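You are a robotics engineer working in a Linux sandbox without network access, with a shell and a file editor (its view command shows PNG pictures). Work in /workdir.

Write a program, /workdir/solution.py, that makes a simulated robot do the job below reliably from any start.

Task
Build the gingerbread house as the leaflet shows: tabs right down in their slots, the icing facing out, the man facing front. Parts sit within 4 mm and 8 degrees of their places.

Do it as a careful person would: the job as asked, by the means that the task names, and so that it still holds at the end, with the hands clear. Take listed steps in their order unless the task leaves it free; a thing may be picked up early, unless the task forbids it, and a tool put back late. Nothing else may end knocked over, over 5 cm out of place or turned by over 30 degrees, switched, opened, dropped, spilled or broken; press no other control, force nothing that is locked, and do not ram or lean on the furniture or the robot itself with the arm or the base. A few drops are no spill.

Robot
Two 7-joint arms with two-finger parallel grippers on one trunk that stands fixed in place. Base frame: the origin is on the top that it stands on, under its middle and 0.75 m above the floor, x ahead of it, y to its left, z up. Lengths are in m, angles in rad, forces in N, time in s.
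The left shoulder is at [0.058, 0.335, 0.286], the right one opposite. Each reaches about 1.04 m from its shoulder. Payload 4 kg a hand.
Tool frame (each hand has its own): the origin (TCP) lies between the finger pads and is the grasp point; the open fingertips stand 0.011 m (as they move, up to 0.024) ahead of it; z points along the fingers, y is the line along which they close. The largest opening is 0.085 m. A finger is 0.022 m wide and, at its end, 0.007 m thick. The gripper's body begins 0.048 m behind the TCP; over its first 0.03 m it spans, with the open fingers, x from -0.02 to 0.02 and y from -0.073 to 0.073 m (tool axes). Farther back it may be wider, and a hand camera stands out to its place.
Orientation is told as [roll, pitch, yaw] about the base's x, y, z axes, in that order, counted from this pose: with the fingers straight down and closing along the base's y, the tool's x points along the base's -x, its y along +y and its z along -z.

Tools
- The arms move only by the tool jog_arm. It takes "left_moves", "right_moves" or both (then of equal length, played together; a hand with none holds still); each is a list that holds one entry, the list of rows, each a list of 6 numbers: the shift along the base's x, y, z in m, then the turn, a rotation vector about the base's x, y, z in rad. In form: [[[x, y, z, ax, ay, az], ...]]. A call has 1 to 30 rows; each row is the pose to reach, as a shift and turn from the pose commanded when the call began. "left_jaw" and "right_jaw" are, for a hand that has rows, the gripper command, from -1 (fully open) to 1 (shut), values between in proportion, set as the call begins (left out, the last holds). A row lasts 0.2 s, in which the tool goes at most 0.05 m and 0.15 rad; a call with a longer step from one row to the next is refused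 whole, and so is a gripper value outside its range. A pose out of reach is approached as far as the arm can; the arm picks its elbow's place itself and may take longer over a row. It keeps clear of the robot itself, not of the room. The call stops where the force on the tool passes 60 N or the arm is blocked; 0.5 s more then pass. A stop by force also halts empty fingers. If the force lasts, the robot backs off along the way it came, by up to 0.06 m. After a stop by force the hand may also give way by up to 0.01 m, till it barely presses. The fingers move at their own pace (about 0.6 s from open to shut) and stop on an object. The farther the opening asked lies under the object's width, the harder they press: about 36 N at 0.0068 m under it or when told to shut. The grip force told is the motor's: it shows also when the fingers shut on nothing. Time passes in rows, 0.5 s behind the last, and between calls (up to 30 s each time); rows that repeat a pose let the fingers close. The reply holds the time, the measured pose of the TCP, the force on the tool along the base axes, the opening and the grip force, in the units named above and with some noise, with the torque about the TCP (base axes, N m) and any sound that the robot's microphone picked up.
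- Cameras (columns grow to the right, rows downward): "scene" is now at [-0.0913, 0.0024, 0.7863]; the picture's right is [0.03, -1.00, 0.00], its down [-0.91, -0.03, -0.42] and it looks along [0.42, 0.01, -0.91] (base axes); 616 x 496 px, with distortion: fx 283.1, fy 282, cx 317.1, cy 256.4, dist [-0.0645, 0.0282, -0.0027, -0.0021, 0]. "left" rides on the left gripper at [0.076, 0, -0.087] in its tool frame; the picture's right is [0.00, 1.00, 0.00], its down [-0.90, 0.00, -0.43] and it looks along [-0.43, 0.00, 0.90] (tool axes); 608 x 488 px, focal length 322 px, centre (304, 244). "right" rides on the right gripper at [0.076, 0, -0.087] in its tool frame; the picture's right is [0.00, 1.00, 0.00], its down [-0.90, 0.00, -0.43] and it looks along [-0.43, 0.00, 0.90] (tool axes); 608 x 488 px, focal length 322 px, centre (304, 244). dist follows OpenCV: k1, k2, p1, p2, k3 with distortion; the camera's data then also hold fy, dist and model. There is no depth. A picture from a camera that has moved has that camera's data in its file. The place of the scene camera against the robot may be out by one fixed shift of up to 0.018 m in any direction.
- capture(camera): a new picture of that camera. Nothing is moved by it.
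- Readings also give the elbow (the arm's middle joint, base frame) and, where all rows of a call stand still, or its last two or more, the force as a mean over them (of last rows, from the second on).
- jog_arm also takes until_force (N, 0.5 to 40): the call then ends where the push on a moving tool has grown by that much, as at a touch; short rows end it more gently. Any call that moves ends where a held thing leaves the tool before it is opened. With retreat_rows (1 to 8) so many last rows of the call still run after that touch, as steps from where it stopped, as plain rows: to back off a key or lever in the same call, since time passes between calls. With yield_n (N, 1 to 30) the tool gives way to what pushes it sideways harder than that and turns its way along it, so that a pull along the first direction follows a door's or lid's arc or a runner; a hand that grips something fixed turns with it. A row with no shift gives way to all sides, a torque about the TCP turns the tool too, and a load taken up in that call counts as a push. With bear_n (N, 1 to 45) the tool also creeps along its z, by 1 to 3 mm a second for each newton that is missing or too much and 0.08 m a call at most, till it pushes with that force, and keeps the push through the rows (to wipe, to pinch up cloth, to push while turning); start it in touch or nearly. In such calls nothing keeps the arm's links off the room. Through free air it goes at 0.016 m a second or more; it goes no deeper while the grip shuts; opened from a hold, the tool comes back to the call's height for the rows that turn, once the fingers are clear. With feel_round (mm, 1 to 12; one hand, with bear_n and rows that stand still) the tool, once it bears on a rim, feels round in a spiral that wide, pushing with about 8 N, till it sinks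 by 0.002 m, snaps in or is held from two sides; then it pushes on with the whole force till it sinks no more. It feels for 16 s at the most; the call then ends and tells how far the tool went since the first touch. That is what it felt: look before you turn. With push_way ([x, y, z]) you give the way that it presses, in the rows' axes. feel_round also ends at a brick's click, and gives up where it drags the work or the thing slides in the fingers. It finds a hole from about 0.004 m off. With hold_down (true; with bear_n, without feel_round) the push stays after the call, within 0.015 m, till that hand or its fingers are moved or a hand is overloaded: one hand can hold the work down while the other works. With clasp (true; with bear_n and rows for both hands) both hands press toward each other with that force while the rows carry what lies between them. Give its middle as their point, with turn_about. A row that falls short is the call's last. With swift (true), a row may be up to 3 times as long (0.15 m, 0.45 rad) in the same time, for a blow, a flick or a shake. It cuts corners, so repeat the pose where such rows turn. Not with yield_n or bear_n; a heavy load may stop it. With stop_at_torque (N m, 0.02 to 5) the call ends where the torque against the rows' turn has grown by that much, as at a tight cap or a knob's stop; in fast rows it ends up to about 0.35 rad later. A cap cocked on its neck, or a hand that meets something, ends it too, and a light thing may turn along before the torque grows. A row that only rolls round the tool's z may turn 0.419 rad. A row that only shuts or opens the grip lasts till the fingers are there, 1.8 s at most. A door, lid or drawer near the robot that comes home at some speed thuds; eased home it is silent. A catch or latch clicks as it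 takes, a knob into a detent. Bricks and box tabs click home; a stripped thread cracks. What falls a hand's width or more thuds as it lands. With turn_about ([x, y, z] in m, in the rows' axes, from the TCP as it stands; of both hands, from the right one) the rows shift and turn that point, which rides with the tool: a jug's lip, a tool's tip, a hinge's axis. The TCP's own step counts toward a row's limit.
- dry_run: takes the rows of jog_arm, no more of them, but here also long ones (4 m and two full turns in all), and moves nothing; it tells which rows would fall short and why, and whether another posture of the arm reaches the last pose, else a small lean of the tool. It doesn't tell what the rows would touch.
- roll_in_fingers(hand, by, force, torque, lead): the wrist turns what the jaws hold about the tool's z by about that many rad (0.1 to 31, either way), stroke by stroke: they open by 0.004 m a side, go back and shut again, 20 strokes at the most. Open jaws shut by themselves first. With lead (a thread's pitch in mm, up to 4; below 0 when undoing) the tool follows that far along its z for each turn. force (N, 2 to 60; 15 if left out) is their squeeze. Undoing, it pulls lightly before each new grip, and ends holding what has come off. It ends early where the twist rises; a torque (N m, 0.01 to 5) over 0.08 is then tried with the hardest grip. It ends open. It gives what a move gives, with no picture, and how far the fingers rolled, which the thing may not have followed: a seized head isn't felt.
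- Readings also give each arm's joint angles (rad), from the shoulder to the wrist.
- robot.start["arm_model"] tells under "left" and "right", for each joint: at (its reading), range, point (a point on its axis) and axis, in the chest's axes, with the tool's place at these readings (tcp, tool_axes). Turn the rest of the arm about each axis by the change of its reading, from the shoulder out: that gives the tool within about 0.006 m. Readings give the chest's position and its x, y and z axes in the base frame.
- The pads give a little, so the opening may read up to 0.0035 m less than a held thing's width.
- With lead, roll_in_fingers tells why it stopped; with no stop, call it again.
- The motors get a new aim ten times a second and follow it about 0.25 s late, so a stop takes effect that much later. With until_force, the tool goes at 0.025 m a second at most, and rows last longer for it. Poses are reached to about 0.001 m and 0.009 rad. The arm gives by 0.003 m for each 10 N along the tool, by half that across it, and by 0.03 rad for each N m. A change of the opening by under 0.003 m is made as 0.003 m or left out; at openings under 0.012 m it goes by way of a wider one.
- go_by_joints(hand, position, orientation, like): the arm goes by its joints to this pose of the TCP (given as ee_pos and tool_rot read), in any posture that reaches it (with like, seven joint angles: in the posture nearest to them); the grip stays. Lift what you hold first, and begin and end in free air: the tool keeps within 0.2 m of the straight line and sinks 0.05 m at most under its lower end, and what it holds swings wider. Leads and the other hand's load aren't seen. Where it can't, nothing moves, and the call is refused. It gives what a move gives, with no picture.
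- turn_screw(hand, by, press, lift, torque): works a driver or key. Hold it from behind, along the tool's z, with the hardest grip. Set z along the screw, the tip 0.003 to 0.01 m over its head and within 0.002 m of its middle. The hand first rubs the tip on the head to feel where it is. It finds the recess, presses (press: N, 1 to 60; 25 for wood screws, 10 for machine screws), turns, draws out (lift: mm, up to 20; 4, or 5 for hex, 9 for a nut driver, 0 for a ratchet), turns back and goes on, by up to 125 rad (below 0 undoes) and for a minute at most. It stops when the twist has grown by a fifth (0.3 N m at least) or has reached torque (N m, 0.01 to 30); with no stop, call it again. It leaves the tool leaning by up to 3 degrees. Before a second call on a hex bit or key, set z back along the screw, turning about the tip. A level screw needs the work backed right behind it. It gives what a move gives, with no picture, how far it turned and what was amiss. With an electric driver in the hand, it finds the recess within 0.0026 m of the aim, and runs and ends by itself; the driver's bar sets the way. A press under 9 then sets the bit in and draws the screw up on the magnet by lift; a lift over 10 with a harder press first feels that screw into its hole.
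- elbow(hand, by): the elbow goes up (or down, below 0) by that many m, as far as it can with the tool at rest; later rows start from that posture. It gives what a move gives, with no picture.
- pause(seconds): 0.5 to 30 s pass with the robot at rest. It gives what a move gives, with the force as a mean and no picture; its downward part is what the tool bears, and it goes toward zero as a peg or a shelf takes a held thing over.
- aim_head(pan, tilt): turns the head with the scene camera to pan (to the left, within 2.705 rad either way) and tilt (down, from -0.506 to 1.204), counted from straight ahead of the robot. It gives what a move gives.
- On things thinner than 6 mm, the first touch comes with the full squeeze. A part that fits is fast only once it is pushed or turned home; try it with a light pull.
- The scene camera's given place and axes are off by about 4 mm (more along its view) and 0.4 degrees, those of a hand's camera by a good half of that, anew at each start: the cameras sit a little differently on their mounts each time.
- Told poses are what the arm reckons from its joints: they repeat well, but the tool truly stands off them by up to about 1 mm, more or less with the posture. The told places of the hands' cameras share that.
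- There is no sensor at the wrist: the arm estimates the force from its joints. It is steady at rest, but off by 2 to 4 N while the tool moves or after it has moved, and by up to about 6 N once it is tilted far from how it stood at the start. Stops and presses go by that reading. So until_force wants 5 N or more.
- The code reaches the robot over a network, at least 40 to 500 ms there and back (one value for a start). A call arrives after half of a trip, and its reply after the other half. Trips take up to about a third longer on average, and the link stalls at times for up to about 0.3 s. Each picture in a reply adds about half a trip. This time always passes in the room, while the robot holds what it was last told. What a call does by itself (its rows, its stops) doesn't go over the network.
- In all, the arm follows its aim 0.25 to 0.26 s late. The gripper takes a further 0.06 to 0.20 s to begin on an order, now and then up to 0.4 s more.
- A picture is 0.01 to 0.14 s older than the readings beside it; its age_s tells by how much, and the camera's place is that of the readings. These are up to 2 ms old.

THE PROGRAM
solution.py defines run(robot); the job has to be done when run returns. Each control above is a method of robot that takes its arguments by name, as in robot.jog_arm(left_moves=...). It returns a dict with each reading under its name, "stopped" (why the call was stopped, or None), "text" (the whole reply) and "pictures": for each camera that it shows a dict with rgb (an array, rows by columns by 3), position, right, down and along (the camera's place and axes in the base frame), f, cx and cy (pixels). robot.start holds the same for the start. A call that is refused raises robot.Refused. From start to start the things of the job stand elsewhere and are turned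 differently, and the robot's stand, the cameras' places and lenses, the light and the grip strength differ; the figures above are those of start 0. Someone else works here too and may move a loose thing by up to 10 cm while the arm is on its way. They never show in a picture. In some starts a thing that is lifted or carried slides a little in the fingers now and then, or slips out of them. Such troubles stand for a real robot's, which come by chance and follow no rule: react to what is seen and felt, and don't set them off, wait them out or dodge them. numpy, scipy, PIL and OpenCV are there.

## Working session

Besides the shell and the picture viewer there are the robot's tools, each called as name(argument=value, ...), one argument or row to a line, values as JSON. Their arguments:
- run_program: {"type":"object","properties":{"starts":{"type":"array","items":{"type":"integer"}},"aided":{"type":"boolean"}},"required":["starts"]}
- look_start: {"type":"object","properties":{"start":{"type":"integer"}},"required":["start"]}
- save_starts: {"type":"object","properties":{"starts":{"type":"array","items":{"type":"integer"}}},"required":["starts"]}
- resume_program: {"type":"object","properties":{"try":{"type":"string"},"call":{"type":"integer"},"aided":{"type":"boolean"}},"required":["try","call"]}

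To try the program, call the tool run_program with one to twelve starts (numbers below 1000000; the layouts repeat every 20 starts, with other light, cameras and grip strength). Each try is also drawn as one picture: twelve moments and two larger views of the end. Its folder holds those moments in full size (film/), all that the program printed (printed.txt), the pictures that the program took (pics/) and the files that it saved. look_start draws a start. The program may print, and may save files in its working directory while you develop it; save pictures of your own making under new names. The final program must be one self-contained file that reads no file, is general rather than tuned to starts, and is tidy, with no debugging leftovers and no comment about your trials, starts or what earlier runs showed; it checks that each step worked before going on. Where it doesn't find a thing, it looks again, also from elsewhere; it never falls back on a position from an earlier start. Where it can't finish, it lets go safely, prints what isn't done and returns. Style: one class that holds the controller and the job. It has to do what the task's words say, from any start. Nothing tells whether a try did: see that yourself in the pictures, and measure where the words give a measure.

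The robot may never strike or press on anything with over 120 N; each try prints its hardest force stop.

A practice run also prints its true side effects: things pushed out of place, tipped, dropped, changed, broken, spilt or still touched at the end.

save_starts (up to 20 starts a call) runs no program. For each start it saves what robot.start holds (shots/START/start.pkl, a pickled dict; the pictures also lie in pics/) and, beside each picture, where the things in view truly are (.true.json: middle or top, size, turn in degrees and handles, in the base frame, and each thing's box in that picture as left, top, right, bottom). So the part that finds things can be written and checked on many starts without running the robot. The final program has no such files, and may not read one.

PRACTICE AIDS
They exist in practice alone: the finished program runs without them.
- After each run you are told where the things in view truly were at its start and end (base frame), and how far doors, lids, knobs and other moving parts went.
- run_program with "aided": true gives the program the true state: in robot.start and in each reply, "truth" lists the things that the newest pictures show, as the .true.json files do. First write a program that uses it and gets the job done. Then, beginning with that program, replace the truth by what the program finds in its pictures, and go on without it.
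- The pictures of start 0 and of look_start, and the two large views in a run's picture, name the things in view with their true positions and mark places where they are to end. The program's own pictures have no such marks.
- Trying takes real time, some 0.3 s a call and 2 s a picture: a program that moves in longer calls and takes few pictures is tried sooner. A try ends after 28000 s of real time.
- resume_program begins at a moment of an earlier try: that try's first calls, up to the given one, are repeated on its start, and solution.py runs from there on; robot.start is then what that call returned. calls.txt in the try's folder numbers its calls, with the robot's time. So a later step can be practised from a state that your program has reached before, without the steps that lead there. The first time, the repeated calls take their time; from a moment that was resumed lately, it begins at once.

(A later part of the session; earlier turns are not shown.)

```bash
cd /workdir && sed -n 1,520p src/b_job.py
```

```text
# ---------------------------------------------------------------- the arms

HANDS = ("left", "right")
OTHER = {"left": "right", "right": "left"}
SHOULDERS = {"left": np.array([0.058, 0.335, 0.286]), "right": np.array([0.058, -0.335, 0.286])}
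WRIST = np.array([0, 0, -0.31])
PINCH = pose((0, 0, 0.0175))


def posture(hand, tool):
    """A tool pose as its lean from straight down, its heading, its wrist's twist and its reach."""
    axis = np.cross(-Z, tool[:3, 2])
    lean = unit(axis) * np.arctan2(np.linalg.norm(axis), -tool[2, 2])
    ahead = -(pose(turn=-lean) @ tool)[:3, 0]
    arm = apply(tool, WRIST) - SHOULDERS[hand]
    bearing = np.arctan2(arm[1], arm[0])
    twist = (np.arctan2(ahead[1], ahead[0]) - bearing) % (2 * np.pi) - np.pi
    return Record(lean=lean, heading=bearing + twist + np.pi, twist=twist, reach=np.linalg.norm(arm))


def strain(hand, tool):
    """How awkward a tool pose is for the arm: under 1 it is easy, over 10 it is out of reach."""
    arm = posture(hand, tool)
    return (100 * max(arm.reach - 0.69, 0) + 1000 * max(arm.reach - 0.72, 0.29 - arm.reach, 0)
            + 0.1 * abs(arm.twist) + 20 * max(abs(arm.twist) - 2.6, 0))


def crowding(gap):
    return 0.15 * max(12 - gap / MM, 0) + 2 * max(3 - gap / MM, 0)


def route(hand, *stops, pace=0.045):
    """One tool pose a row through the stops, turning the way that keeps the wrist in its range."""
    rows = []
    for start, end in zip(stops, stops[1:]):
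        a, b = posture(hand, start), posture(hand, end)
        angle = np.linalg.norm(b.lean - a.lean + (b.heading - a.heading) * Z)
        count = int(max(np.linalg.norm(end[:3, 3] - start[:3, 3]) / pace, angle / 0.125)) + 1
        for k in np.arange(1, count + 1) / count:
            rows.append(pose(start[:3, 3] * (1 - k) + end[:3, 3] * k, a.lean * (1 - k) + b.lean * k)
                        @ pose(turn=(a.heading * (1 - k) + b.heading * k) * Z) @ DOWN)
    return rows


def raised(frame, height):
    return pose(height * Z) @ frame


def drawn_back(tool, length):
    return tool @ pose(-length * Z)


def aimed(eye, target, roll=0):
    """The tool pose whose camera stands at the eye and looks at the target, fingers uppermost."""
    along = unit(target - eye)
    down = unit(Z - along * along[2])
    camera = pose(eye)
    camera[:3, :3] = np.array([np.cross(down, along), down, along]).T
    return camera @ turned(Z, roll) @ inverse(MOUNT)


# ---------------------------------------------------------------- the leaflet
# The site's frame starts at the middle of the ground's top: x to the right, y to the back, z up.

TAB = 9.0
BOARD = -12.4 * MM
LYING = turned(X, -90)


def place(x, y, z=-TAB, yaw=0):
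    return pose(np.array([x, y, z]) * MM) @ turned(Z, yaw)


def roof_place(side):
    return place(side * 61.7, 22, 54.7 - TAB, side * 90) @ turned(X, -40) @ pose(-3.5 * MM * Y)


STEPS = [
    ("window gable", place(0, 72, yaw=180)), ("door gable", place(0, -28)),
    ("wall", place(-51, 22, yaw=-90)), ("wall", place(51, 22, yaw=90)),
    ("roof", roof_place(1)), ("roof", roof_place(-1)),
    ("candy stick", place(0, 22, 115 - TAB, 90)),
    ("lollipop", place(103, 30, -10)), ("lollipop", place(-103, 30, -10)),
    ("man", place(-36, -78)), ("fir", place(-92, -68)), ("fir", place(92, -68)),
]


def hold(x, z, width, across=0, under=2.3, least=2.5):
    """Where the pads pinch a part, its width there, how far under it they close, the least squeeze."""
    return Record(frame=place(x, 0, z, across), width=width * MM, under=under * MM, least=least,
                  edgewise=across != 0)


def edge_hold(x, z, width, across, shared=True):
    """A hold on a lying part's edges; a shared one leaves room for the other hand's usual hold."""
    return Record(frame=place(x, 0, z) @ turned(Y, across), width=width * MM, under=3 * MM, least=3,
                  shared=shared)


HOLDS = {
    "door gable": hold(0, 103, 8), "window gable": hold(0, 103, 8), "wall": hold(0, 51, 8),
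    "roof": hold(8, 65, 7, under=1.7, least=3.5), "fir": hold(0, 60, 8, least=2),
    "man": hold(0, 41, 43.5, across=90, under=2, least=2),
    "lollipop": hold(0, 59, 10, under=1.1, least=1), "candy stick": hold(0, 10, 16, under=2.3, least=2),
}
IN_ITS_HOLE = hold(0, 59, 10, under=0.8, least=0.9)
GABLE_EDGES = [edge_hold(0, -2.5, 59.2, 90), edge_hold(0, 125.5, 26, 90, shared=False)]
EDGE_HOLDS = {
    "door gable": GABLE_EDGES, "window gable": GABLE_EDGES,
    "wall": [edge_hold(x, 35.4, 51.6, 0) for x in (-41, 41)]
    + [edge_hold(x, 30.6, 61.2, 0, shared=False) for x in (-15, 0, 15)],
    "roof": [edge_hold(x, 37.3, 74.2, 0, shared=abs(x - 8) > 40) for x in (-58, -42, -15, 10, 35, 58)],
    "fir": [edge_hold(0, 5, 22.6, 90), edge_hold(0, 19, 50.6, 90), edge_hold(0, 41, 39, 90, shared=False)],
    "man": [edge_hold(0, 12, 34, 90), edge_hold(0, 44.5, 43, 90, shared=False),
            edge_hold(0, 63.5, 22.6, 90, shared=False)],
    "lollipop": [edge_hold(0, 59.8, 28, turn, shared=turn == 90) for turn in (90, 50, 130)],
}
HOLDERS = {"door gable": (84, 10), "window gable": (84, 10), "roof": (174, 10), "wall": (74, 10),
           "fir": (42, 10), "man": (42, 10), "lollipop": (26, 16)}
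TWO_FACED = ("fir", "lollipop", "candy stick")
DISC, RIM = 59.8 * MM * Z, 4.5 * MM * Z

# How far a fit may move a part: three shifts, then three turns.
STANDING = np.array([4 * MM, 4 * MM, 0.2 * MM, 1 * DEG, 1 * DEG, 3 * DEG])
SLIDING = np.array([3 * MM, 0.4 * MM, 3 * MM, 0.4 * DEG, 3 * DEG, 0.4 * DEG])
GLIDING = np.array([3 * MM, 0.1 * MM, 3 * MM, 1e-4, 2 * DEG, 1e-4])
LEANING = np.array([0.3 * MM, 0.3 * MM, 1 * MM, 3 * DEG, 3 * DEG, 4 * DEG])
FREE = np.repeat((3 * MM, 3 * DEG), 3)
STEADY = (1e-5, 1e-5)


class HouseBuilder:
    """Drives the two arms and works through the leaflet."""

    def __init__(self, robot):
        self.robot, self.kit = robot, kit()
        self.tool, self.opening, self.squeeze = {}, {}, {}
        self.mounts = {hand: np.eye(4) for hand in HANDS}
        self.held = dict.fromkeys(HANDS)
        self.ground, self.site = None, None
        self.parts, self.holders = [], []
        self.dice = np.random.default_rng(0)
        self.read(robot.start)
        self.aim = dict(self.tool)

    # ------------------------------------------------------------ moving

    def read(self, reply):
        for hand, part in self.held.items():
            turn = Rotation.from_euler("xyz", reply[hand + "_tool_rot"]).as_rotvec()
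            self.tool[hand] = pose(reply[hand + "_ee_pos"], turn) @ DOWN
            self.opening[hand] = reply[hand + "_gripper_width"]
            self.squeeze[hand] = reply[hand + "_grasp_force"]
            if part:
                part.pose = self.tool[hand] @ part.seat
        return reply

    def move(self, paths, opening=None, touch=None):
        """Plays each hand's tool poses, one a row; the opening is the first hand's. Returns whether they arrived."""
        count = max(map(len, paths.values()))
        for first in range(0, count, 30):
            order, ends = {}, {}
            for hand, path in paths.items():
                some = (path + [path[-1]] * count)[first:min(first + 30, count)]
                order[hand + "_moves"], ends[hand] = [self.rows(hand, some)], some[-1]
            if opening is not None:
                order[next(iter(paths)) + "_jaw"] = float(max(1 - 2 * opening / FULL_OPENING, -1))
            if touch:
                order["until_force"] = touch
            reply = self.read(self.robot.jog_arm(**order))
            arrived = not reply["stopped"] and "out of reach" not in reply["text"]
            for hand, end in ends.items():
                miss = inverse(end) @ self.tool[hand]
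                share = 0.3 if arrived else 1
                self.aim[hand] = end @ pose(share * miss[:3, 3], share * rotvec(miss))
            if not arrived:
                return False
        return True

    def rows(self, hand, path):
        rows, last = [], np.zeros(3)
        for target in path:
            turn = rotvec(target @ inverse(self.aim[hand]))
            other_way = turn - unit(turn) * 2 * np.pi
            last = min(turn, other_way, key=lambda t: np.linalg.norm(t - last))
            rows.append(np.r_[target[:3, 3] - self.aim[hand][:3, 3], last].tolist())
        return rows

    def way(self, hand, *stops, pace=0.045):
        return route(hand, self.aim[hand], *stops, pace=pace)

    def travel(self, paths, opening=None):
        """A move through free air, which has to arrive."""
        if not self.move(paths, opening):
            raise RuntimeError("a move through free air did not arrive")

    def go(self, hand, *stops, pace=0.045, opening=None):
        self.travel({hand: self.way(hand, *stops, pace=pace)}, opening)

    def set_fingers(self, hand, opening, rows=1):
        self.move({hand: [self.aim[hand]] * rows}, opening)

    def feel_down(self, hand, target):
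        """Moves the fingers on to a pose till they touch something. Returns how far short they stopped."""
        near = drawn_back(target, 0.028)
        self.move({hand: self.way(hand, near, pace=0.02) + route(hand, near, target, pace=0.005)}, touch=6)
        return (inverse(self.tool[hand]) @ target)[2, 3]

    def swing(self, hand, target, like):
        angles = Rotation.from_matrix((target @ DOWN)[:3, :3]).as_euler("xyz")
        self.read(self.robot.go_by_joints(hand=hand, position=target[:3, 3].tolist(),
                                          orientation=angles.tolist(), like=like))
        self.aim[hand] = self.tool[hand]

    def at(self, x, y, z):
        return apply(self.site, (x, y, z))

    def upright(self, x, y, z, heading, lean=0):
        """The tool over a point of the site, its camera looking along a heading, leaning to the right."""
        return self.site @ pose((x, y, z), lean * DEG * Y) @ turned(Z, heading) @ DOWN

    def watcher_to(self, target):
        """The right hand's way to where its camera watches a point from the front."""
        x, y, z = apply(inverse(self.site), target)
        for limit in (0.02, -0.02, -0.06):
            eye = self.at(np.clip(x, -0.1, limit), min(y - 0.28, -0.22), 0.22)
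            tool = aimed(eye, self.at(x, y, z * 0.6 + 0.04), roll=8)
            if posture("right", tool).reach < 0.715:
                break
        return self.way("right", tool)

    def parking(self, hand):
        return self.upright(0.38, 0.12, 0.3, 90) if hand == "left" else self.upright(-0.26, -0.5, 0.25, 80)

    def over(self, start, end, but):
        """The height of the tallest thing, but one, near the straight way between two points."""
        line = np.linspace(start[:2], end[:2], 30)
        top = self.site[2, 3]
        for thing in self.things(but):
            points = apply(thing.pose, skeleton(thing.shape))
            if np.linalg.norm(points[:, None, :2] - line, axis=-1).min() < 0.1:
                top = max(top, points[:, 2].max())
        return top

    def across(self, hand, target):
        """A hand's way up, over whatever stands between, and down to a pose."""
        tool, part = self.aim[hand], self.held[hand]
        load = apply(part.seat, skeleton(part.shape)) if part else [fingertip(0) * Z]
        hanging = max(end[2, 3] - apply(end, load)[:, 2].min() for end in (tool, target))
        height = self.over(tool[:3, 3], target[:3, 3], part) + hanging + 0.02
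        up, down = (raised(end, max(height - end[2, 3], 0)) for end in (tool, target))
        return self.way(hand, up, down, target)

    def park(self, hand):
        if not self.held[hand] and not np.allclose(self.aim[hand], self.parking(hand), atol=0.03):
            self.travel({hand: self.across(hand, self.parking(hand))}, FULL_OPENING)

    def set_out(self, hand, target, opening=None):
        """Sends a hand to a pose, once the other one, if it is empty, is out of its way."""
        self.park(OTHER[hand])
        self.travel({hand: self.across(hand, target)}, opening)

    # ------------------------------------------------------------ seeing

    def things(self, but=None):
        known = [self.ground] + self.holders + self.parts
        return [thing for thing in known if thing and thing.pose is not None and thing is not but]

    def look(self, camera):
        picture = self.robot.capture(camera=camera)["pictures"][camera]
        hand = camera if camera in HANDS else None
        return make_view(picture, hand, self.tool, self.opening, self.mounts.get(hand))

    def find_ground(self):
        """Finds the ground with the head's camera, then closely with the left hand's."""
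        shape = self.kit["ground"]
        self.travel({hand: self.way(hand, raised(tool, max(0.3 - tool[2, 3], 0))) for hand, tool in self.tool.items()})
        anywhere = lattice(grid(np.arange(0.1, 0.9, 0.012), span(0.6, 0.012), (0.018,)),
                           [turned(Z, yaw) @ LYING for yaw in range(0, 180, 9)])
        for pan, tilt in ((0, 1.1), (0.5, 1.0), (-0.5, 1.0), (0, 0.9)):
            self.read(self.robot.aim_head(pan=pan, tilt=tilt))
            views = [self.look("scene")]
            poses = promising(views, shape, anywhere, 0.7)
            if len(poses) == 0:
                continue
            guess = poses[likeness(views, shape, poses).argmax()]
            x, y, _ = guess[:3, 3] - SHOULDERS["left"]
            bearing = float(np.arctan2(y, x))
            self.swing("left", pose(guess[:3, 3] + 0.24 * Z, (bearing + np.pi) * Z) @ DOWN,
                       [-bearing, 0.3, 0, 1.5, 0, 1.3, 0])
            views = [self.look("left")]
            for reach, yaws in ((0.06, np.ravel(span(9, 4.5) + [[0], [90]])), (0.015, span(5, 1))):
                poses = lattice(guess[:3, 3] + grid(span(reach, reach / 10), span(reach, reach / 10), (0,)),
                                [turned(Z, yaw) @ pose(turn=rotvec(guess)) for yaw in yaws])
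                guess = poses[likeness(views, shape, poses).argmax()]
            found = []
            for flip in (0, 180):
                ground = Record(name="ground", shape=shape, pose=guess @ turned(Y, flip))
                fit(views, [ground], [(ground, ground.pose, np.array([5, 2, 5, 5, 30, 5]) * 1e-3)], reach=8)
                found.append(ground)
            self.ground = max(found, key=lambda ground: ground.match)
            if self.ground.match > 0.5:
                self.site = self.ground.pose @ inverse(LYING) @ pose(6 * MM * Z)
                return views
        raise RuntimeError("the ground was not found")

    def follow_ground(self, views):
        """The ground lies loose: keeps track of it and of the places and parts on it."""
        before = self.ground.pose
        fit([Record(**vars(view)) for view in views], self.things(), [(self.ground, before, GLIDING)])
        change = self.ground.pose @ inverse(before)
        self.site = change @ self.site
        for part in self.parts:
            if part.end is not None:
                part.end = change @ part.end
            if part.done:
                part.pose = change @ part.pose

    def tour(self):
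        """Views of the board from all sides, by both hands."""
        views = []
        for left in ((-0.07, 0.05, 0.2, 90, -25), (0.11, 0.04, 0.2, 90, 30), (0.27, -0.06, 0.17, 70, -15)):
            self.set_out("left", self.upright(*left), FULL_OPENING)
            views.append(self.look("left"))
        for left, eye, target in (((0.10, -0.01, 0.2, 10), (-0.04, -0.34, 0.25), (0.18, -0.02, 0.06)),
                                  ((0.0, 0.04, 0.24, 90), (0.0, -0.3, 0.22), (0.0, 0.0, 0.05)),
                                  ((-0.10, 0.02, 0.22, 170), (-0.14, -0.36, 0.27), (-0.17, -0.04, 0.05))):
            self.travel({"left": self.across("left", self.upright(*left)),
                         "right": self.way("right", aimed(self.at(*eye), self.at(*target), roll=8))})
            views += [self.look(hand) for hand in HANDS]
        return views

    def survey(self):
        """Finds the ground, sets both hand cameras right on it, and finds the parts."""
        views = self.find_ground()
        self.swing("right", self.parking("right"), [0.3, 0.5, 0, 1.2, 0, 1.4, -0.7])
        views += self.tour()
        spread = np.array([3 * MM, 2 * MM, 3 * MM, 1e-3, 0.02, 1e-3])
        for reach in (12, 9, 6, 4):
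            for view in views:
                view.camera = view.tool @ self.mounts[view.hand] @ MOUNT
            fit(views, [self.ground], [(self.ground, self.ground.pose, spread)], mounts=self.mounts, reach=reach)
        self.site = self.ground.pose @ inverse(LYING) @ pose(6 * MM * Z)
        for name in HOLDS:
            for _ in range([step for step, _ in STEPS].count(name)):
                part = Record(name=name, shape=self.kit[name], hold=HOLDS[name], pose=None, goal=None,
                              end=None, done=False)
                self.parts.append(part)
                if self.search(views, part) and name in HOLDERS:
                    width, height = HOLDERS[name]
                    block = plate(oblong(0, height / 2, width, height), thickness=24)
                    self.holders.append(Record(name="holder", shape=block, pose=part.pose))
                part.origin = part.pose

    def search(self, views, part):
        """Looks in the views for a part that stands on the board (the stick lies)."""
        shape, lying = part.shape, part.name == "candy stick"
        part.pose = None
        spots = grid(span(0.5, 0.004), np.arange(-0.26, 0.15, 0.004), (BOARD + 0.4 * MM,))
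        if lying:
            spots = promising(views, Record(ink=RED, probes=shape.probes[20:50], middle=shape.middle),
                              self.site @ lattice(spots, [np.eye(4)]), 0.15)
            spots = apply(inverse(self.site), spots[:, :3, 3])
        poses = self.site @ lattice(spots, [turned(Z, yaw) for yaw in (range(0, 180, 6) if lying else (0, 90))])
        for other in self.things():
            if other.name != "holder":
                middles = apply(inverse(other.pose), poses[:, :3] @ np.r_[shape.middle, 1])
                poses = poses[distance_to(other.shape, middles) > 0.007]
        poses = promising(views, shape, poses, 0.5 if lying else 0.6)
        if part.name not in TWO_FACED:
            poses = np.concatenate([poses, poses @ turned(Z, 180)])
        scores = likeness(views, shape, poses, slant=0 if lying else 0.3)
        if len(poses) == 0 or scores.max() < 0.13:
            return False
        part.pose = poses[scores.argmax()]
        fit(views, self.things(), [(part, part.pose, STANDING)], wobble=STEADY, reach=4)
        return True

    def hunt(self, views, part):
        """Looks in the views for a part that may lie or lean anywhere, or still stand where it stood."""
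        shape, centred = part.shape, pose(-part.shape.middle)
        part.pose = None
        fresh = [unexplained(view, self.things()) for view in views]
        spots = self.site @ lattice(grid(span(0.5, 0.007), np.arange(-0.26, 0.18, 0.007), (-0.004, 0.02)), [np.eye(4)])
        speck = Record(ink=shape.ink, middle=0 * Z, probes=table(grid(*[span(0.006, 0.012)] * 3), 0 * Z, 0 * Z, shape.ink))
        spots = apply(inverse(self.site), promising(fresh, speck, spots, 0.25)[:, :3, 3])
        seeds = [place for place in (part.origin, part.end) if place is not None]
        for face, first in product((-90, 90), range(0, 360, 60)) if len(spots) else ():
            poses = self.site @ lattice(spots, [turned(Z, first + yaw) @ turned(X, face) @ centred
                                                for yaw in range(0, 60, 12)])
            seeds.append(poses[likeness(fresh, shape, poses, slant=0).argmax()])
        if seeds:
            self.pin_down(views, part, seeds, 12 * MM)

    def pin_down(self, views, part, seeds, size):
        """Measures a part that is roughly in one of some poses. Its pose is None if it does not show there."""
        fresh = [unexplained(view, self.things(part)) for view in views]
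        poses, scores = climb(fresh, part.shape, np.array(seeds), size)
        guesses = list(poses[scores >= 0.85 * scores[0]][:4]) or [poses[0]]
        self.best_fit(views, part, guesses, guesses[0] @ pose(part.shape.middle), FREE, (5,), wobble=STEADY)
        if not self.shows(part):
            part.pose = None
        elif part.name == "candy stick":
            _, y, z = part.pose[2, :3]
            part.pose = part.pose @ about(part.shape.middle, turned(X, -np.arctan2(y, z) / DEG))

    # ------------------------------------------------------------ planning a grip

    def clearance(self, tool, opening, but, beside=None):
        """The least gap between a hand and the board, any thing but one, or a hand beside it."""
        points = apply(tool, np.vstack(hand_boxes(opening)))
        gap = points[:, 2].min() - self.site[2, 3] - BOARD + 4 * MM
        for thing in self.things(but):
            if np.linalg.norm(thing.pose[:3, 3] - tool[:3, 3]) < 0.35:
                gap = min(gap, distance_to(thing.shape, apply(inverse(thing.pose), points)).min())
        if beside:
            other = cKDTree(apply(self.tool[beside], np.vstack(hand_boxes(self.opening[beside]))))
            gap = min(gap, other.query(points, distance_upper_bound=0.03)[0].min() - 3 * MM)
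        return gap

    def plan(self, part):
        """The grip (the left tool in the part's frame) that is clear and easy at both ends of the way."""
        stick, width = part.name == "candy stick", part.hold.width
        leans = (0,) if stick or part.name == "roof" else span(36, 12)
        options = []
        for side, lean, shift, roll, flip in product(
                (0, 180), leans, *((span(0.036, 0.012), span(30, 15), (0, 180)) if stick else [(0,)] * 3)):
            grip = (pose(shift * X) @ part.hold.frame @ turned(Y, lean) @ turned(Z, side)
                    @ DOWN @ inverse(PINCH))
            start = part.pose @ about(part.shape.middle, turned(X, roll))
            end = self.site @ part.goal @ turned(Z, flip)
            cost = abs(lean) / 30 + abs(roll) / 20 + abs(shift) / 0.02
            cost += sum(strain("left", tool) for tool in (start @ grip, raised(start @ grip, 0.06), end @ grip))
            options.append(Record(cost=cost, grip=grip, start=start, end=end))
        best = None
        for option in sorted(options, key=lambda option: option.cost):
            if best and option.cost > best.cost:
                break
            option.gaps = (self.clearance(option.start @ option.grip, width + 0.014, part, self.held["right"] and "right"),
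                           self.clearance(option.end @ option.grip, width + 0.006, part))
            option.cost += sum(map(crowding, option.gaps))
            if best is None or option.cost < best.cost:
                best = option
        if min(best.gaps) < -4 * MM or best.cost > 60:
            raise RuntimeError("there is no room for the hand")
        return best

    def plan_by_edges(self, part):
        """The hand and grip to lift a lying part; best is one by which the right hand can offer it."""
        options = []
        for hand, hold, side in product(HANDS, EDGE_HOLDS[part.name], (0, 180)):
            face = turned(X, -90 if part.pose[2, 1] < 0 else 90)
            grip = drawn_back(hold.frame @ face @ turned(Z, side), fingertip(hold.width) - part.shape.high[1])
            tool, offers = part.pose @ grip, hand == "right" and hold.shared
            gap = self.clearance(drawn_back(tool, 2 * MM), min(hold.width + 0.008, FULL_OPENING), part)
            cost = strain(hand, tool) + strain(hand, raised(tool, 0.07)) + crowding(gap + 3 * MM)
            cost += np.linalg.norm(hold.frame[:3, 3] - part.shape.middle) / 0.05 + self.dice.random()
            cost += strain(hand, self.offering(inverse(grip))) * 3 if offers else 6
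            options.append(Record(cost=cost, hand=hand, hold=hold, grip=grip, offers=offers, gap=gap))
        best = min(options, key=lambda option: option.cost)
        if best.gap < -4 * MM or best.cost > 40:
            raise RuntimeError("no hand can get at it where it lies")
        return best

    # ------------------------------------------------------------ a part that has fallen

    def offering(self, seat):
        """The right tool's pose in which a part so seated stands upright in front of the house."""
        tool = self.site @ turned(Z, -35 if seat[2, 1] > 0 else 145) @ inverse(seat)
        tool[:3, 3] = self.at(-0.03, -0.14, 0.19)
        return tool

    def lift_by_edges(self, part):
        """Lifts a lying part, and offers it to the left hand or else lays it down in a better spot."""
        plan = self.plan_by_edges(part)
        hand, opening = plan.hand, min(plan.hold.width + 0.012, FULL_OPENING)
        self.set_out(hand, drawn_back(part.pose @ plan.grip, 0.08), FULL_OPENING)
        views = [self.look(hand)]
        self.go(hand, drawn_back(part.pose @ plan.grip, 0.04))
        views.append(self.look(hand))
        spread = FREE * (0.5, 0.3, 0.5, 0.5, 1, 0.5)
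        self.best_fit(views, part, [part.pose], part.pose @ pose(part.shape.middle), spread, (6, 12), wobble=STEADY)
        if not self.shows(part):
            part.pose = None
            raise RuntimeError("it does not lie where it was seen")
        target, advance = part.pose @ plan.grip, fingertip(plan.hold.width) - fingertip(opening)
        self.go(hand, drawn_back(target, 0.03), opening=opening)
        reached = self.feel_down(hand, drawn_back(target, -advance - 0.005)) < 0.009
        self.go(hand, drawn_back(self.aim[hand], advance + 0.001))
        if not (reached and self.pinch(hand, plan.hold)):
            self.go(hand, drawn_back(target, 0.06), pace=0.01, opening=opening)
            part.pose = None
            raise RuntimeError("the fingers found no hold on its edges")
        part.seat, part.edges, self.held[hand] = inverse(plan.grip), plan.hold, part
        self.go(hand, drawn_back(target, 0.02), pace=0.005)
        if plan.offers:
            self.offer(part)
        else:
            self.lay_down(hand)

    def offer(self, part):
        """Holds the part upright in the right hand, and measures it there."""
        for _ in range(3):
            self.set_out("right", self.offering(part.seat))
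            middle = apply(part.pose, part.shape.middle)
            self.set_out("left", aimed(middle + self.site[:3, :3] @ (0.12, 0.17, 0.13), middle), FULL_OPENING)
            turns = (0, 180) if part.name == "roof" else (0,)
            self.pin_down([self.look(hand) for hand in HANDS], part,
                          [part.pose @ about(part.shape.middle, turned(Y, turn)) for turn in turns], 4 * MM)
            if part.pose is None:
                break
            part.seat = inverse(self.tool["right"]) @ part.pose
            if part.pose[2, 2] > np.cos(6 * DEG):
                return
        self.lay_down("right")

    def lay_down(self, hand):
        """Lays the part that a hand holds by its edges in the freest spot that the right hand reaches."""
```

```bash
cd /workdir && sed -n 520,819p src/b_job.py
```

```text
        """Lays the part that a hand holds by its edges in the freest spot that the right hand reaches."""
        part = self.held[hand]
        flat = [turned(Z, heading) @ DOWN @ part.seat for heading in range(0, 360, 30)]
        spots = grid(np.arange(-0.2, 0.15, 0.02), np.arange(-0.16, 0.1, 0.02), (BOARD + part.shape.high[1],))
        poses = self.site @ lattice(spots, [pose(-apply(turn, part.shape.middle)) @ turn for turn in flat])
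        points = np.array([apply(place, skeleton(part.shape)) for place in poses])
        room = sum(np.minimum(distance_to(thing.shape, apply(inverse(thing.pose), points)).min(1), 0.025)
                   * (1 if thing.name in ("ground", "holder") else 5) for thing in self.things(part))
        tools = poses[np.argsort(-room)[:60]] @ inverse(part.seat)
        target = min(tools, key=lambda tool: strain(hand, tool)
                     + crowding(self.clearance(raised(tool, 0.015), FULL_OPENING, part)))
        self.set_out(hand, raised(target, 0.04))
        self.feel_down(hand, raised(target, -0.005))
        self.release(hand, part.edges.width + 0.01, 0.07)
        part.pose = None

    # ------------------------------------------------------------ taking a part

    def approach(self, part):
        """Brings the left hand over the part and measures where it is now. Returns the plan to take it."""
        stick = part.name == "candy stick"
        for _ in range(6):
            if part.pose is None:
                if self.held["right"]:
                    self.lay_down("right")
                self.hunt(self.tour(), part)
            if part.pose is None:
                raise RuntimeError("it is nowhere to be seen")
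            if abs(part.pose[2, 1]) > 0.5 and not stick:
                self.lift_by_edges(part)
                continue
            plan = self.plan(part)
            self.set_out("left", drawn_back(plan.start @ plan.grip, 0.055), part.hold.width + 0.01)
            views, expected = [self.look("left")], apply(part.pose, part.shape.middle)
            if stick and part.pose[2, 3] < self.site[2, 3] + BOARD * 0.7:
                self.search(views, part)
            else:
                spread = STANDING * (0.5, 1, 1, 0.5, 0.5, 0.7)
                self.best_fit(views, part, [part.pose], part.pose, spread, (6, 14), wobble=STEADY)
                if not self.shows(part):
                    part.pose = None
            if part.pose is not None and np.linalg.norm(apply(part.pose, part.shape.middle) - expected) < 0.012:
                if self.held["right"]:
                    part.seat = inverse(self.tool["right"]) @ part.pose
                again = self.plan(part)
                if np.linalg.norm(rotvec(inverse(self.aim["left"]) @ again.start @ again.grip)) > 0.15:
                    self.set_out("left", drawn_back(again.start @ again.grip, 0.055))
                return again
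        raise RuntimeError("it does not stay where it was seen")

    def pinch(self, hand, hold):
        """Closes the fingers just hard enough to carry a part (gingerbread is soft). Returns whether they hold it."""
        opening = hold.width - hold.under
        for tries_left in (3, 2, 1, 0):
            self.set_fingers(hand, opening, rows=2)
            if hold.least < self.squeeze[hand] < 15 or tries_left == 0:
                return self.squeeze[hand] > 0.7
            if self.squeeze[hand] < hold.least:
                opening -= hold.under / 10 if hold.width < 0.02 else 1 * MM
            self.set_fingers(hand, hold.width + 0.004)

    def take(self, part):
        plan = self.approach(part)
        for shift in (0, 0.02, -0.02, 0.04) if part.name == "candy stick" else (0, 0):
            grip = pose(shift * X) @ plan.grip
            if self.feel_down("left", plan.start @ grip) < 2 * MM:
                break
            self.go("left", drawn_back(plan.start @ grip, 0.028))
        else:
            raise RuntimeError("the fingers met something on the way down")
        if not self.pinch("left", part.hold):
            self.release("left", part.hold.width + 0.01, 0.06)
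            raise RuntimeError("the fingers found no hold on it")
        if self.held["right"]:
            self.release("right", part.edges.width + 0.012, 0.06)
        part.seat = self.between_pads(inverse(self.tool["left"]) @ plan.start, inverse(grip))
        part.end, part.done, self.held["left"] = plan.end, False, part
        self.go("left", raised(self.aim["left"], 0.02), pace=0.008)
        self.park("right")

    @staticmethod
    def between_pads(seat, meant):
        """A part's pose in the hand, laid flat between the pads as the grip meant it to lie."""
        slide = PINCH[:3, 3]
        change = seat @ inverse(meant)
        shift = (apply(change, slide) - slide) * (1, 0, 1)
        return pose(slide + shift, rotvec(change) * Y) @ pose(-slide) @ meant

    def release(self, hand, opening, retreat):
        """Opens the fingers and draws them back, slowly at first."""
        self.held[hand] = None
        self.set_fingers(hand, opening)
        clear, away = (drawn_back(self.aim[hand], length) for length in (retreat - 0.035, retreat))
        self.travel({hand: self.way(hand, clear, pace=0.008) + route(hand, clear, away)})

    def let_go(self, part):
        """Lets go of a part in its place; a lollipop first comes to rest between the loosened fingers."""
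        if part.name == "lollipop":
            self.set_fingers("left", part.hold.width + 0.0028, rows=6)
        widths = part.hold.width + np.array([0.014, 0.009, 0.005])
        roomy = [width for width in widths if self.clearance(self.aim["left"], width, part) > 3 * MM]
        self.release("left", max(roomy, default=widths[-1]), 0.06 + 0.02 * part.hold.edgewise)

    # ------------------------------------------------------------ measuring a part

    def best_fit(self, views, part, guesses, frame, spread, reaches, **terms):
        """Fits the part from each guess and keeps the result that finds the most edges."""
        best = None
        for guess, reach in product(guesses, reaches):
            part.pose = guess
            fit([Record(**vars(view)) for view in views], self.things(), [(part, frame, spread)], reach=reach, **terms)
            if best is None or part.hits > 1.1 * best[0]:
                best = part.hits, part.match, part.pose
        part.hits, part.match, part.pose = best

    def measure_held(self, face_on):
        """Measures the held part against the ground; returns its pose in the hand's told frame.

        Seen from its edge, a part only tells whether it has slid; then None is returned.
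        """
        part, views = self.held["left"], [self.look(hand) for hand in HANDS]
        if face_on:
            part.sweets = part.seat, sweet_rows(views[0], part.shape, part.seat)
        elif abs(row_shift(part.sweets[1], sweet_rows(views[0], part.shape, part.sweets[0]))) > 3:
            return None
        fit(views, self.things(), [], [self.ground])
        tool = views[0].camera @ inverse(self.mounts["left"] @ MOUNT)
        guesses, spread = [tool @ part.seat], SLIDING * (0.25, 1, 0.25, 1, 0.25, 1)
        if face_on:
            slides = lattice(grid(span(0.016, 0.002), (0,), span(0.016, 0.002)),
                             [turned(Y, angle) for angle in span(24, 2)])
            poses = tool @ PINCH @ slides @ inverse(PINCH) @ part.seat
            guesses.append(poses[likeness(views, part.shape, poses).argmax()])
            spread = SLIDING * (np.array([1, 2, 1, 4, 1, 4]) if part.hold.edgewise else 1)
        self.best_fit(views, part, guesses, tool @ PINCH, spread, (4, 9) if face_on else (4,),
                      anchors=[self.ground], wobble=(0.3 * MM, 0.6e-3))
        if face_on and not self.shows(part):
            self.held["left"], part.pose = None, None
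            raise RuntimeError("it is not in the hand")
        part.seat = inverse(tool) @ part.pose
        return inverse(self.tool["left"]) @ part.pose

    @staticmethod
    def shows(part):
        return part.hits > 20 and part.match > (0.06 if part.name == "candy stick" else 0.25)

    @staticmethod
    def misfit(part, goal):
        """How far a part's middle is from its place, and by how many degrees it is turned."""
        change = inverse(goal) @ part.pose
        turn = rotvec(change) * ((0, 1, 1) if part.name == "candy stick" else 1)
        middle = part.shape.high * Z / 2
        return np.linalg.norm(apply(change, middle) - middle), np.linalg.norm(turn) / DEG

    def examine(self, views, part):
        """Measures a part that should sit in its place. Returns its misfit."""
        if part.name == "lollipop":
            leans = [(0, 0)] + arc(0, 0, 5.5 * DEG, pieces=8)[1:]
            guesses = [part.end @ about(RIM, pose(turn=(x, y, 0))) for x, y in leans]
            self.best_fit(views, part, guesses, part.end @ pose(RIM), LEANING, (5,), anchors=[self.ground])
        else:
            self.best_fit(views, part, [part.end], part.end @ pose(part.shape.middle), FREE, (5, 12),
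                          anchors=[self.ground])
        return self.misfit(part, part.end)

    # ------------------------------------------------------------ setting a part

    def bring(self, part, target):
        """Carries the part to a pose, where the right hand's camera comes to watch it."""
        left = self.across("left", target @ inverse(part.seat))
        right = self.watcher_to(apply(target, part.shape.middle))
        self.travel({"left": left, "right": [self.aim["right"]] * max(len(left) - len(right) + 2, 0) + right})

    def faces_front(self, goal):
        return abs(goal[:3, 0] @ self.site[:3, 0]) > 0.5

    def line_up(self, part, goal):
        """Measures the held part and brings it to just over its place. Returns its seat in the hand.

        The watcher has to see the part along the line of the fingers, so some are first shown to it.
        """
        if self.faces_front(goal) and not part.hold.edgewise:
            self.bring(part, raised(goal, 0.018))
            return self.measure_held(face_on=True)
        x, y, _ = apply(inverse(self.site), goal[:3, 3])
        spot, yaws = {"candy stick": ((0, y, 0.14), (0, 180)), "man": ((-0.19, y, 0.045), (-90,))}.get(
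            part.name, ((np.sign(x) * 0.16, y, 0.075), (0,)))
        self.bring(part, min((self.site @ pose(spot) @ turned(Z, yaw) for yaw in yaws),
                             key=lambda shown: strain("left", shown @ inverse(part.seat))))
        seat = self.measure_held(face_on=True)
        if part.name == "wall":
            askew = goal @ turned(Z, -22 * np.sign(x))
            stops = [raised(askew, 0.085), raised(askew, 0.022)]
            last = route("left", *(end @ inverse(seat) for end in (stops[-1], raised(goal, 0.018))), pace=0.001)
        else:
            yaw = np.arctan2(*(inverse(self.site) @ goal)[1::-1, 0])
            stops = [self.site @ pose(spot, yaw * Z), raised(goal, 0.045), raised(goal, 0.022)]
            last = []
        self.travel({"left": self.way("left", *(end @ inverse(seat) for end in stops)) + last,
                     "right": self.watcher_to(apply(goal, part.shape.middle))})
        return self.measure_held(face_on=False)

    def set_down(self, part):
        """Puts the held part in its place, and lets go once it is seen to be home."""
        goal = part.end
        final = raised(goal, 0 if part.name in ("lollipop", "candy stick") else -1 * MM)
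        if part.name == "roof":
            second = any(other.name == "roof" and other.done for other in self.parts)
            steep = [goal @ pose((0, 3.5 * MM, 7 * MM * np.sin(angle * DEG))) @ turned(X, angle) @ pose(-3.5 * MM * Y)
                     for angle in ((8, 8) if second else (5, 1))]
            goal, final = steep[0] @ pose(2 * MM * Z), steep[1]
        for _ in range(4):
            seat = self.line_up(part, goal)
            if seat is not None:
                stops = (end @ inverse(seat) for end in (raised(goal, 0.012), goal, final))
                self.move({"left": self.way("left", *stops, pace=0.004)}, touch=7)
                if self.measure_held(self.faces_front(goal) and part.name != "lollipop") is not None:
                    shift, turn = self.misfit(part, final)
                    if shift < 2.5 * MM and turn < 3:
                        if part.name == "lollipop":
                            self.move({"left": self.way("left", raised(self.aim["left"], -1.5 * MM), pace=0.001)})
                        part.grip = inverse(part.end) @ self.aim["left"]
                        return self.let_go(part)
            self.go("left", raised(self.aim["left"], 0.022), pace=0.008)
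        raise RuntimeError("it does not go into its place")

    def inspect(self, part):
        """Looks closely whether a part that was let go sits in its place. Returns its misfit."""
        x, y, _ = apply(inverse(self.site), part.end[:3, 3])
        if part.name in ("wall", "roof"):
            self.travel({"left": self.across("left", self.upright(np.sign(x) * 0.1, y, 0.17, 90 + np.sign(x) * 80))})
        views = [self.look(hand) for hand in HANDS]
        self.follow_ground(views)
        misfit = self.examine(views, part)
        if not self.shows(part):
            part.pose, part.done = None, False
            raise RuntimeError("it is not in its place")
        return misfit

    def stand_up(self, part):
        """Pinches a lollipop that has toppled against its hole's rim, and lets go of it upright."""
        fall = (apply(inverse(part.end) @ part.pose, DISC) - DISC) * (1, 1, 0)
        self.set_fingers("left", 0.03)
        if self.feel_down("left", part.end @ pose(fall * X) @ part.grip) < 2 * MM:
            part.grip = pose(-0.12 * fall * Y) @ part.grip
            self.pinch("left", IN_ITS_HOLE)
            self.move({"left": self.way("left", part.end @ pose(-0.06 * fall * X) @ part.grip, pace=0.0015)})
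        self.let_go(part)

    # ------------------------------------------------------------ the job

    def effort(self, part, goal):
        if part.pose is None:
            return np.inf
        return np.linalg.norm(part.pose[:3, 3] - goal[:3, 3]) + np.linalg.norm(rotvec(inverse(part.pose) @ goal))

    def install(self, part):
        """Takes the part and sets it, again if need be. Returns whether it sits in its place."""
        for attempt in range(7):
            try:
                if not self.held["left"]:
                    self.take(part)
                self.set_down(part)
                shift, turn = self.inspect(part)
                for _ in range(7 if part.name == "lollipop" else 0):
                    if turn > 3:
                        self.stand_up(part)
                        shift, turn = self.inspect(part)
                lenient = attempt > 1 or part.name == "lollipop"
                part.done = (shift < 3.8 * MM and turn < 7.5) if lenient else (shift < 2.5 * MM and turn < 3.5)
                if part.done:
                    return True
                print(f"{part.name}: {shift / MM:.1f} mm and {turn:.0f} degrees out of place")
            except (RuntimeError, self.robot.Refused) as trouble:
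                print(f"{part.name}: {trouble}")
        return False

    def review(self):
        views = self.tour()
        self.follow_ground(views)
        for part in self.parts:
            if part.done:
                self.examine(views, part)

    def build(self):
        self.survey()
        for name, goal in STEPS:
            spare = [part for part in self.parts if part.name == name and part.goal is None]
            part = min(spare, key=lambda part: self.effort(part, self.site @ goal))
            part.goal = goal
            if not self.install(part):
                print("Not done:", name)
                break
        else:
            self.review()
        self.set_out("left", self.upright(0.1, 0.05, 0.28, 90))


def run(robot):
    HouseBuilder(robot).build()
```

```bash
cd /workdir && cat src/z_debug.py build.py dev/hook4.py; cat dev/sum.sh dev/seg.sh dev/ev.sh; ls dev runs
```

```text
# ================= practice only =================
import pickle, time, traceback
np.set_printoptions(precision=2, suppress=True, linewidth=200)
_fit = fit
_B = None
_out = open('detail.txt', 'w')
_print = print
def note(*a): _print(*a, file=_out); _out.flush()
def print(*a): _print(*a); note('!!!', *a)
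def _six(T): return np.r_[T[:3, 3] * 1000, rotvec(T) / DEG]
def _snap(t): return dict(name=t.name, pose=t.pose.copy(), size=np.r_[t.shape.low, t.shape.high])
def fit(views, things, loose, anchors=(), **kw):
    before = [t.pose for t, _, _ in loose]; cams = [v.camera for v in views]; snap0 = [_snap(t) for t in things]
    _fit(views, things, loose, anchors, **kw)
    _B.fits.append(dict(views=[v.index for v in views], cams0=cams, cams=[v.camera for v in views], things0=snap0, things=[_snap(t) for t in things],
        loose=[([i for i, o in enumerate(things) if o is t], f, s) for t, f, s in loose], kw={k: v for k, v in kw.items() if k != 'mounts'}, anchors=len(anchors)))
    for (t, f, s), b in zip(loose, before):
        at = _six(inverse(_B.site) @ t.pose) if _B.site is not None else _six(t.pose)
        off = _six(inverse(t.end) @ t.pose) if getattr(t, 'end', None) is not None else ''
        note('  fit', len(_B.fits) - 1, [v.index for v in views] if len(views) < 4 else len(views), t.name, 'm %.2f/%d' % (t.match, t.hits), 'moved', _six(inverse(b) @ t.pose), *(('off', off) if len(off) and np.abs(off[:3]).max() < 40 else ('at', at)))
    if not loose: note('  cams', len(_B.fits) - 1, 'g %.2f' % anchors[0].match, *[_six(inverse(v.tool) @ v.camera @ inverse(c) @ v.tool) for v, c in zip(views, cams)])
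_row_shift = row_shift
def row_shift(a, b):
    s = _row_shift(a, b); note('  rows', s, round(float(a.sum())), round(float(b.sum()))); return s
class Spy:
    def __init__(s, robot): s.r = robot; s.n = 0; s.start = robot.start; s.Refused = robot.Refused; s.last = dict(robot.start); s.limit = 900; s.before = None
    def __getattr__(s, name):
        def call(**kw):
            s.n += 1
            if s.n > s.limit: raise KeyboardInterrupt('too many calls')
            if s.before: kw = s.before(name, kw) or kw
            rep = getattr(s.r, name)(**kw); s.rep = rep
            if name not in ('capture', 'dry_run'):
                s.last = rep
                h = 'right' if 'right_moves' in kw and 'left_moves' not in kw else 'left'
                p = np.array(rep[h + '_ee_pos']); p = apply(inverse(_B.site), p) if _B.site is not None else p
                extra = [l[:200] for l in rep['text'].split('\n') if l and not l.startswith(('left_', 'right_', 't:', 'chest', 'head pan', 'left joints', 'right joints'))]
                n = len((kw.get('left_moves') or kw.get('right_moves') or [[]])[0])
                note(s.n, rep['t'], name[:3], n, h[0] + 'U' * ('until_force' in kw), np.round(p * 1000, 1), 'F', rep[h + '_ft_force'], 'w', rep[h + '_gripper_width'], rep[h + '_grasp_force'], (rep['stopped'] or '')[:90], *[e for e in extra if e[:30] not in (rep['stopped'] or '')],
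                      *(('jL', np.round(rep['left_joint angles'], 1), 'jR', np.round(rep['right_joint angles'], 1)) if n > 9 or n == 0 else ()))
            return rep
        return call
class Debug(HouseBuilder):
    def look(self, camera):
        v = super().look(camera); rep = self.robot.rep; v.index = len(self.log)
        pic = dict(rep['pictures'][camera])
        self.log.append(dict(tag=self.tag, cam=camera, pic=pic, state={k: x for k, x in self.robot.last.items() if k not in ('pictures', 'arm_model')}, truth=rep.get('truth'), mount=self.mounts.get(camera), call=self.robot.n))
        self.truth = rep.get('truth') or getattr(self, 'truth', None)
        return v
    def search(self, views, part, *a, **k):
        t = time.time(); p = super().search(views, part, *a, **k); note('search', part.name, p, round(time.time() - t, 2)); return p
    def truths(self, part):
        for t in self.truth or []:
            if part.name in t['name'] and part.pose is not None:
                d = np.array(t['centre']) - apply(part.pose, (part.shape.low + part.shape.high) / 2)
                if np.linalg.norm(d) < .05: return ('TRUE', d @ self.site[:3, :3] * 1000, t.get('yaw'), t.get('tilt'))
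        return ('TRUE?', [(np.round(apply(inverse(self.site), t['centre']) * 1000), t.get('tilt')) for t in self.truth or [] if part.name in t['name']])
    def pin_down(self, views, part, seeds, size):
        t = time.time(); self.hunts.append(dict(views=[v.index for v in views], cams=[v.camera for v in views], things=[_snap(o) for o in self.things(part)], name=part.name, origin=part.origin, end=part.end, site=self.site, seeds=seeds, size=size))
        super().pin_down(views, part, seeds, size)
        note('PIN', len(self.hunts) - 1, part.name, 'm %.2f/%d' % (part.match, part.hits), part.pose is not None and (np.round(apply(inverse(self.site) @ part.pose, part.shape.middle) * 1000), 'up', part.pose[2, :3]), *self.truths(part), round(time.time() - t, 1))
    def plan_by_edges(self, part):
        o = super().plan_by_edges(part); note('EDGES', part.name, o.hand, o.hold.frame[:3, 3] * 1000, 'offers', o.offers, 'gap %.1f cost %.1f' % (o.gap * 1000, o.cost)); return o
    def examine(self, views, part):
        out = super().examine(views, part)
        if len(views) > 2: note('REVIEW', part.name, '%.1f %.1f' % (out[0] * 1000, out[1]), 'm %.2f/%d' % (part.match, part.hits), *self.truths(part))
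        return out
    def move(self, paths, opening=None, touch=None):
        part = self.held['left']; n = len(paths.get('left', ()))
        if part and n > 7 and not touch and self.drops.get(id(part)) and self.luck.random() < (1 if self.faces_front(part.end) else .6):
            self.drops[id(part)] -= 1; k = int(self.luck.integers(1, n)); note('!!! FORCED DROP', part.name, k, n)
            cut = lambda a, b: {h: (p + [p[-1]] * 99)[a:b] for h, p in paths.items()}
            if super().move(cut(0, k)): super().move(cut(k, k + 2), part.hold.width + .004)
            self.set_fingers('left', part.hold.width - part.hold.under)
            return False
        return super().move(paths, opening, touch)
    def plan(self, part, *a, **k):
        out = super().plan(part, *a, **k); note('plan', part.name, _six(out.grip @ DOWN), 'gaps', np.array(out.gaps) * 1000); return out
    def install(self, part):
        self.tag = part.name; note('=====', part.name, 'call', self.robot.n)
        if self.luck.random() < self.drop_rate.get(part.name, self.drop_rate.get('*', 0)): self.drops[id(part)] = 1
        return super().install(part)
    def pinch(self, hand, hold):
        n = self.robot.n; out = super().pinch(hand, hold); note('GRIP', self.tag, hand, self.robot.n - n, self.opening[hand], self.squeeze[hand]); return out
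    def inspect(self, part):
        out = super().inspect(part); note('INSPECT', part.name, '%.1f %.1f' % (out[0] * 1000, out[1]), 'm %.2f/%d' % (part.match, part.hits))
        for t in self.truth or []:
            mid = apply(part.end, (part.shape.low + part.shape.high) / 2)
            if part.name in t['name'] and np.linalg.norm(np.array(t['centre']) - mid) < 0.04:
                note('  TRUTH', t['name'], (np.array(t['centre']) - mid) @ self.site[:3, :3] * 1000, t.get('yaw'), t.get('tilt'), t.get('foot_top_z'))
        return out
def run(robot):
    global _B
    _B = Debug(Spy(robot)); _B.log = []; _B.fits = []; _B.tag = ''; _B.hunts = []; _B.drops = {}; _B.drop_rate = {}; _B.luck = np.random.default_rng(int(robot.start['pictures']['scene']['rgb'].sum()))
    #HOOK
    try:
        _B.build()
    except BaseException:
        note(traceback.format_exc()); _print(traceback.format_exc()[-300:])
    _print('calls', _B.robot.n, 't', _B.robot.last['t'], 'site', _B.site is not None and _six(_B.site))
    pickle.dump(_B.log, open('log.pkl', 'wb')); pickle.dump(dict(hunts=_B.hunts, fits=_B.fits, site=_B.site, mounts=_B.mounts), open('fits.pkl', 'wb'))
import sys
s=open('/workdir/src/a_vision.py').read()+open('/workdir/src/b_job.py').read()
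open('/workdir/dev/sol.py','w').write(s)
if len(sys.argv)>1:
    d=open('/workdir/src/z_debug.py').read()
    if len(sys.argv)>2: d=d.replace('#HOOK',sys.argv[2])
    s+=d
open('/workdir/solution.py','w').write(s)
def exp():
    B = _B; B.survey(); B.drop_rate = {'*': 1}
    steps = [STEPS[i] for i in B.luck.permutation([0, 1, 2, 3, 7, 8, 9, 10, 11])[:3]]
    for name, goal in steps:
        part = min([p for p in B.parts if p.name == name and p.goal is None], key=lambda p: B.effort(p, B.site @ goal)); part.goal = goal
        if not B.install(part): print('Not done:', name); break
    B.review()
_B.build = exp
#!/bin/bash
# sum.sh runglob [pattern]
for r in runs/$1; do echo "## $r"; grep -h -E "${2:-^(PIN|EDGES|GRIP|INSPECT|REVIEW|!!!|=====)}" $r/detail.txt | sed -E "s/array//g; s/  +/ /g; s/\[ /[/g; s/a move through free air did not arrive/STOP/; s/\. /. /g; s/'up', //" | cut -c1-${3:-150}; done
#!/bin/bash
# seg.sh run fromcall tocall [width] [grep -v pattern]
awk -v a=$2 -v b=$3 '/^[0-9]+ /{n=$1} n>=a&&n<=b' runs/$1/detail.txt | grep -v -E "${5:-^  cams|^  rows|^plan}" | sed -E 's/ jL.*//; s/; the commanded.*//; s/  +/ /g; s/\[ /[/g; s/^([0-9]+) [0-9.]+ jog/\1/' | cut -c1-${4:-130}
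#!/bin/bash
# ev.sh run pattern before after
grep -h -m${5:-1} -B$3 -A$4 -E "$2" runs/$1/detail.txt | grep -v "^  cams" | sed -E 's/ jL.*//; s/; the commanded.*//; s/  +/ /g; s/\[ /[/g' | cut -c1-${6:-170}
dev:
a_vision_011.py
a_vision_013.py
a_vision_015.py
b_job_011.py
b_job_013.py
b_job_015.py
cal0.py
cal108.pkl
ev.sh
fit0.py
hook1.py
hook2.py
hook3.py
hook4.py
last.py
lib0.py
lol.py
mont.py
ov.py
pics.py
rect.py
seg.sh
shape1.py
shape2.py
slides.py
sol.py
sum.sh
t1.py
t10.py
t11.py
t12.py
t13.py
t14.py
t2.py
t3.py
t4.py
t5.py
t6.py
t7.py
t8.py
t9.py
tv.py
vis.py

runs:
002_start8
003_start8
004_start8
005_start8
006_start10
006_start12
006_start8
007_start8
008_start8
009_start107
009_start108
010_start104
010_start107
010_start108
011_start100
011_start102
011_start103
011_start105
011_start107
011_start109
012_start111
012_start113
012_start115
012_start117
012_start118
012_start120
013_start107
013_start111
013_start113
014_start101
014_start106
014_start110
014_start112
014_start114
014_start116
014_start119
014_start127
015_start101
015_start106
015_start112
015_start116
016_start121
016_start122
016_start123
016_start124
016_start125
016_start126
```

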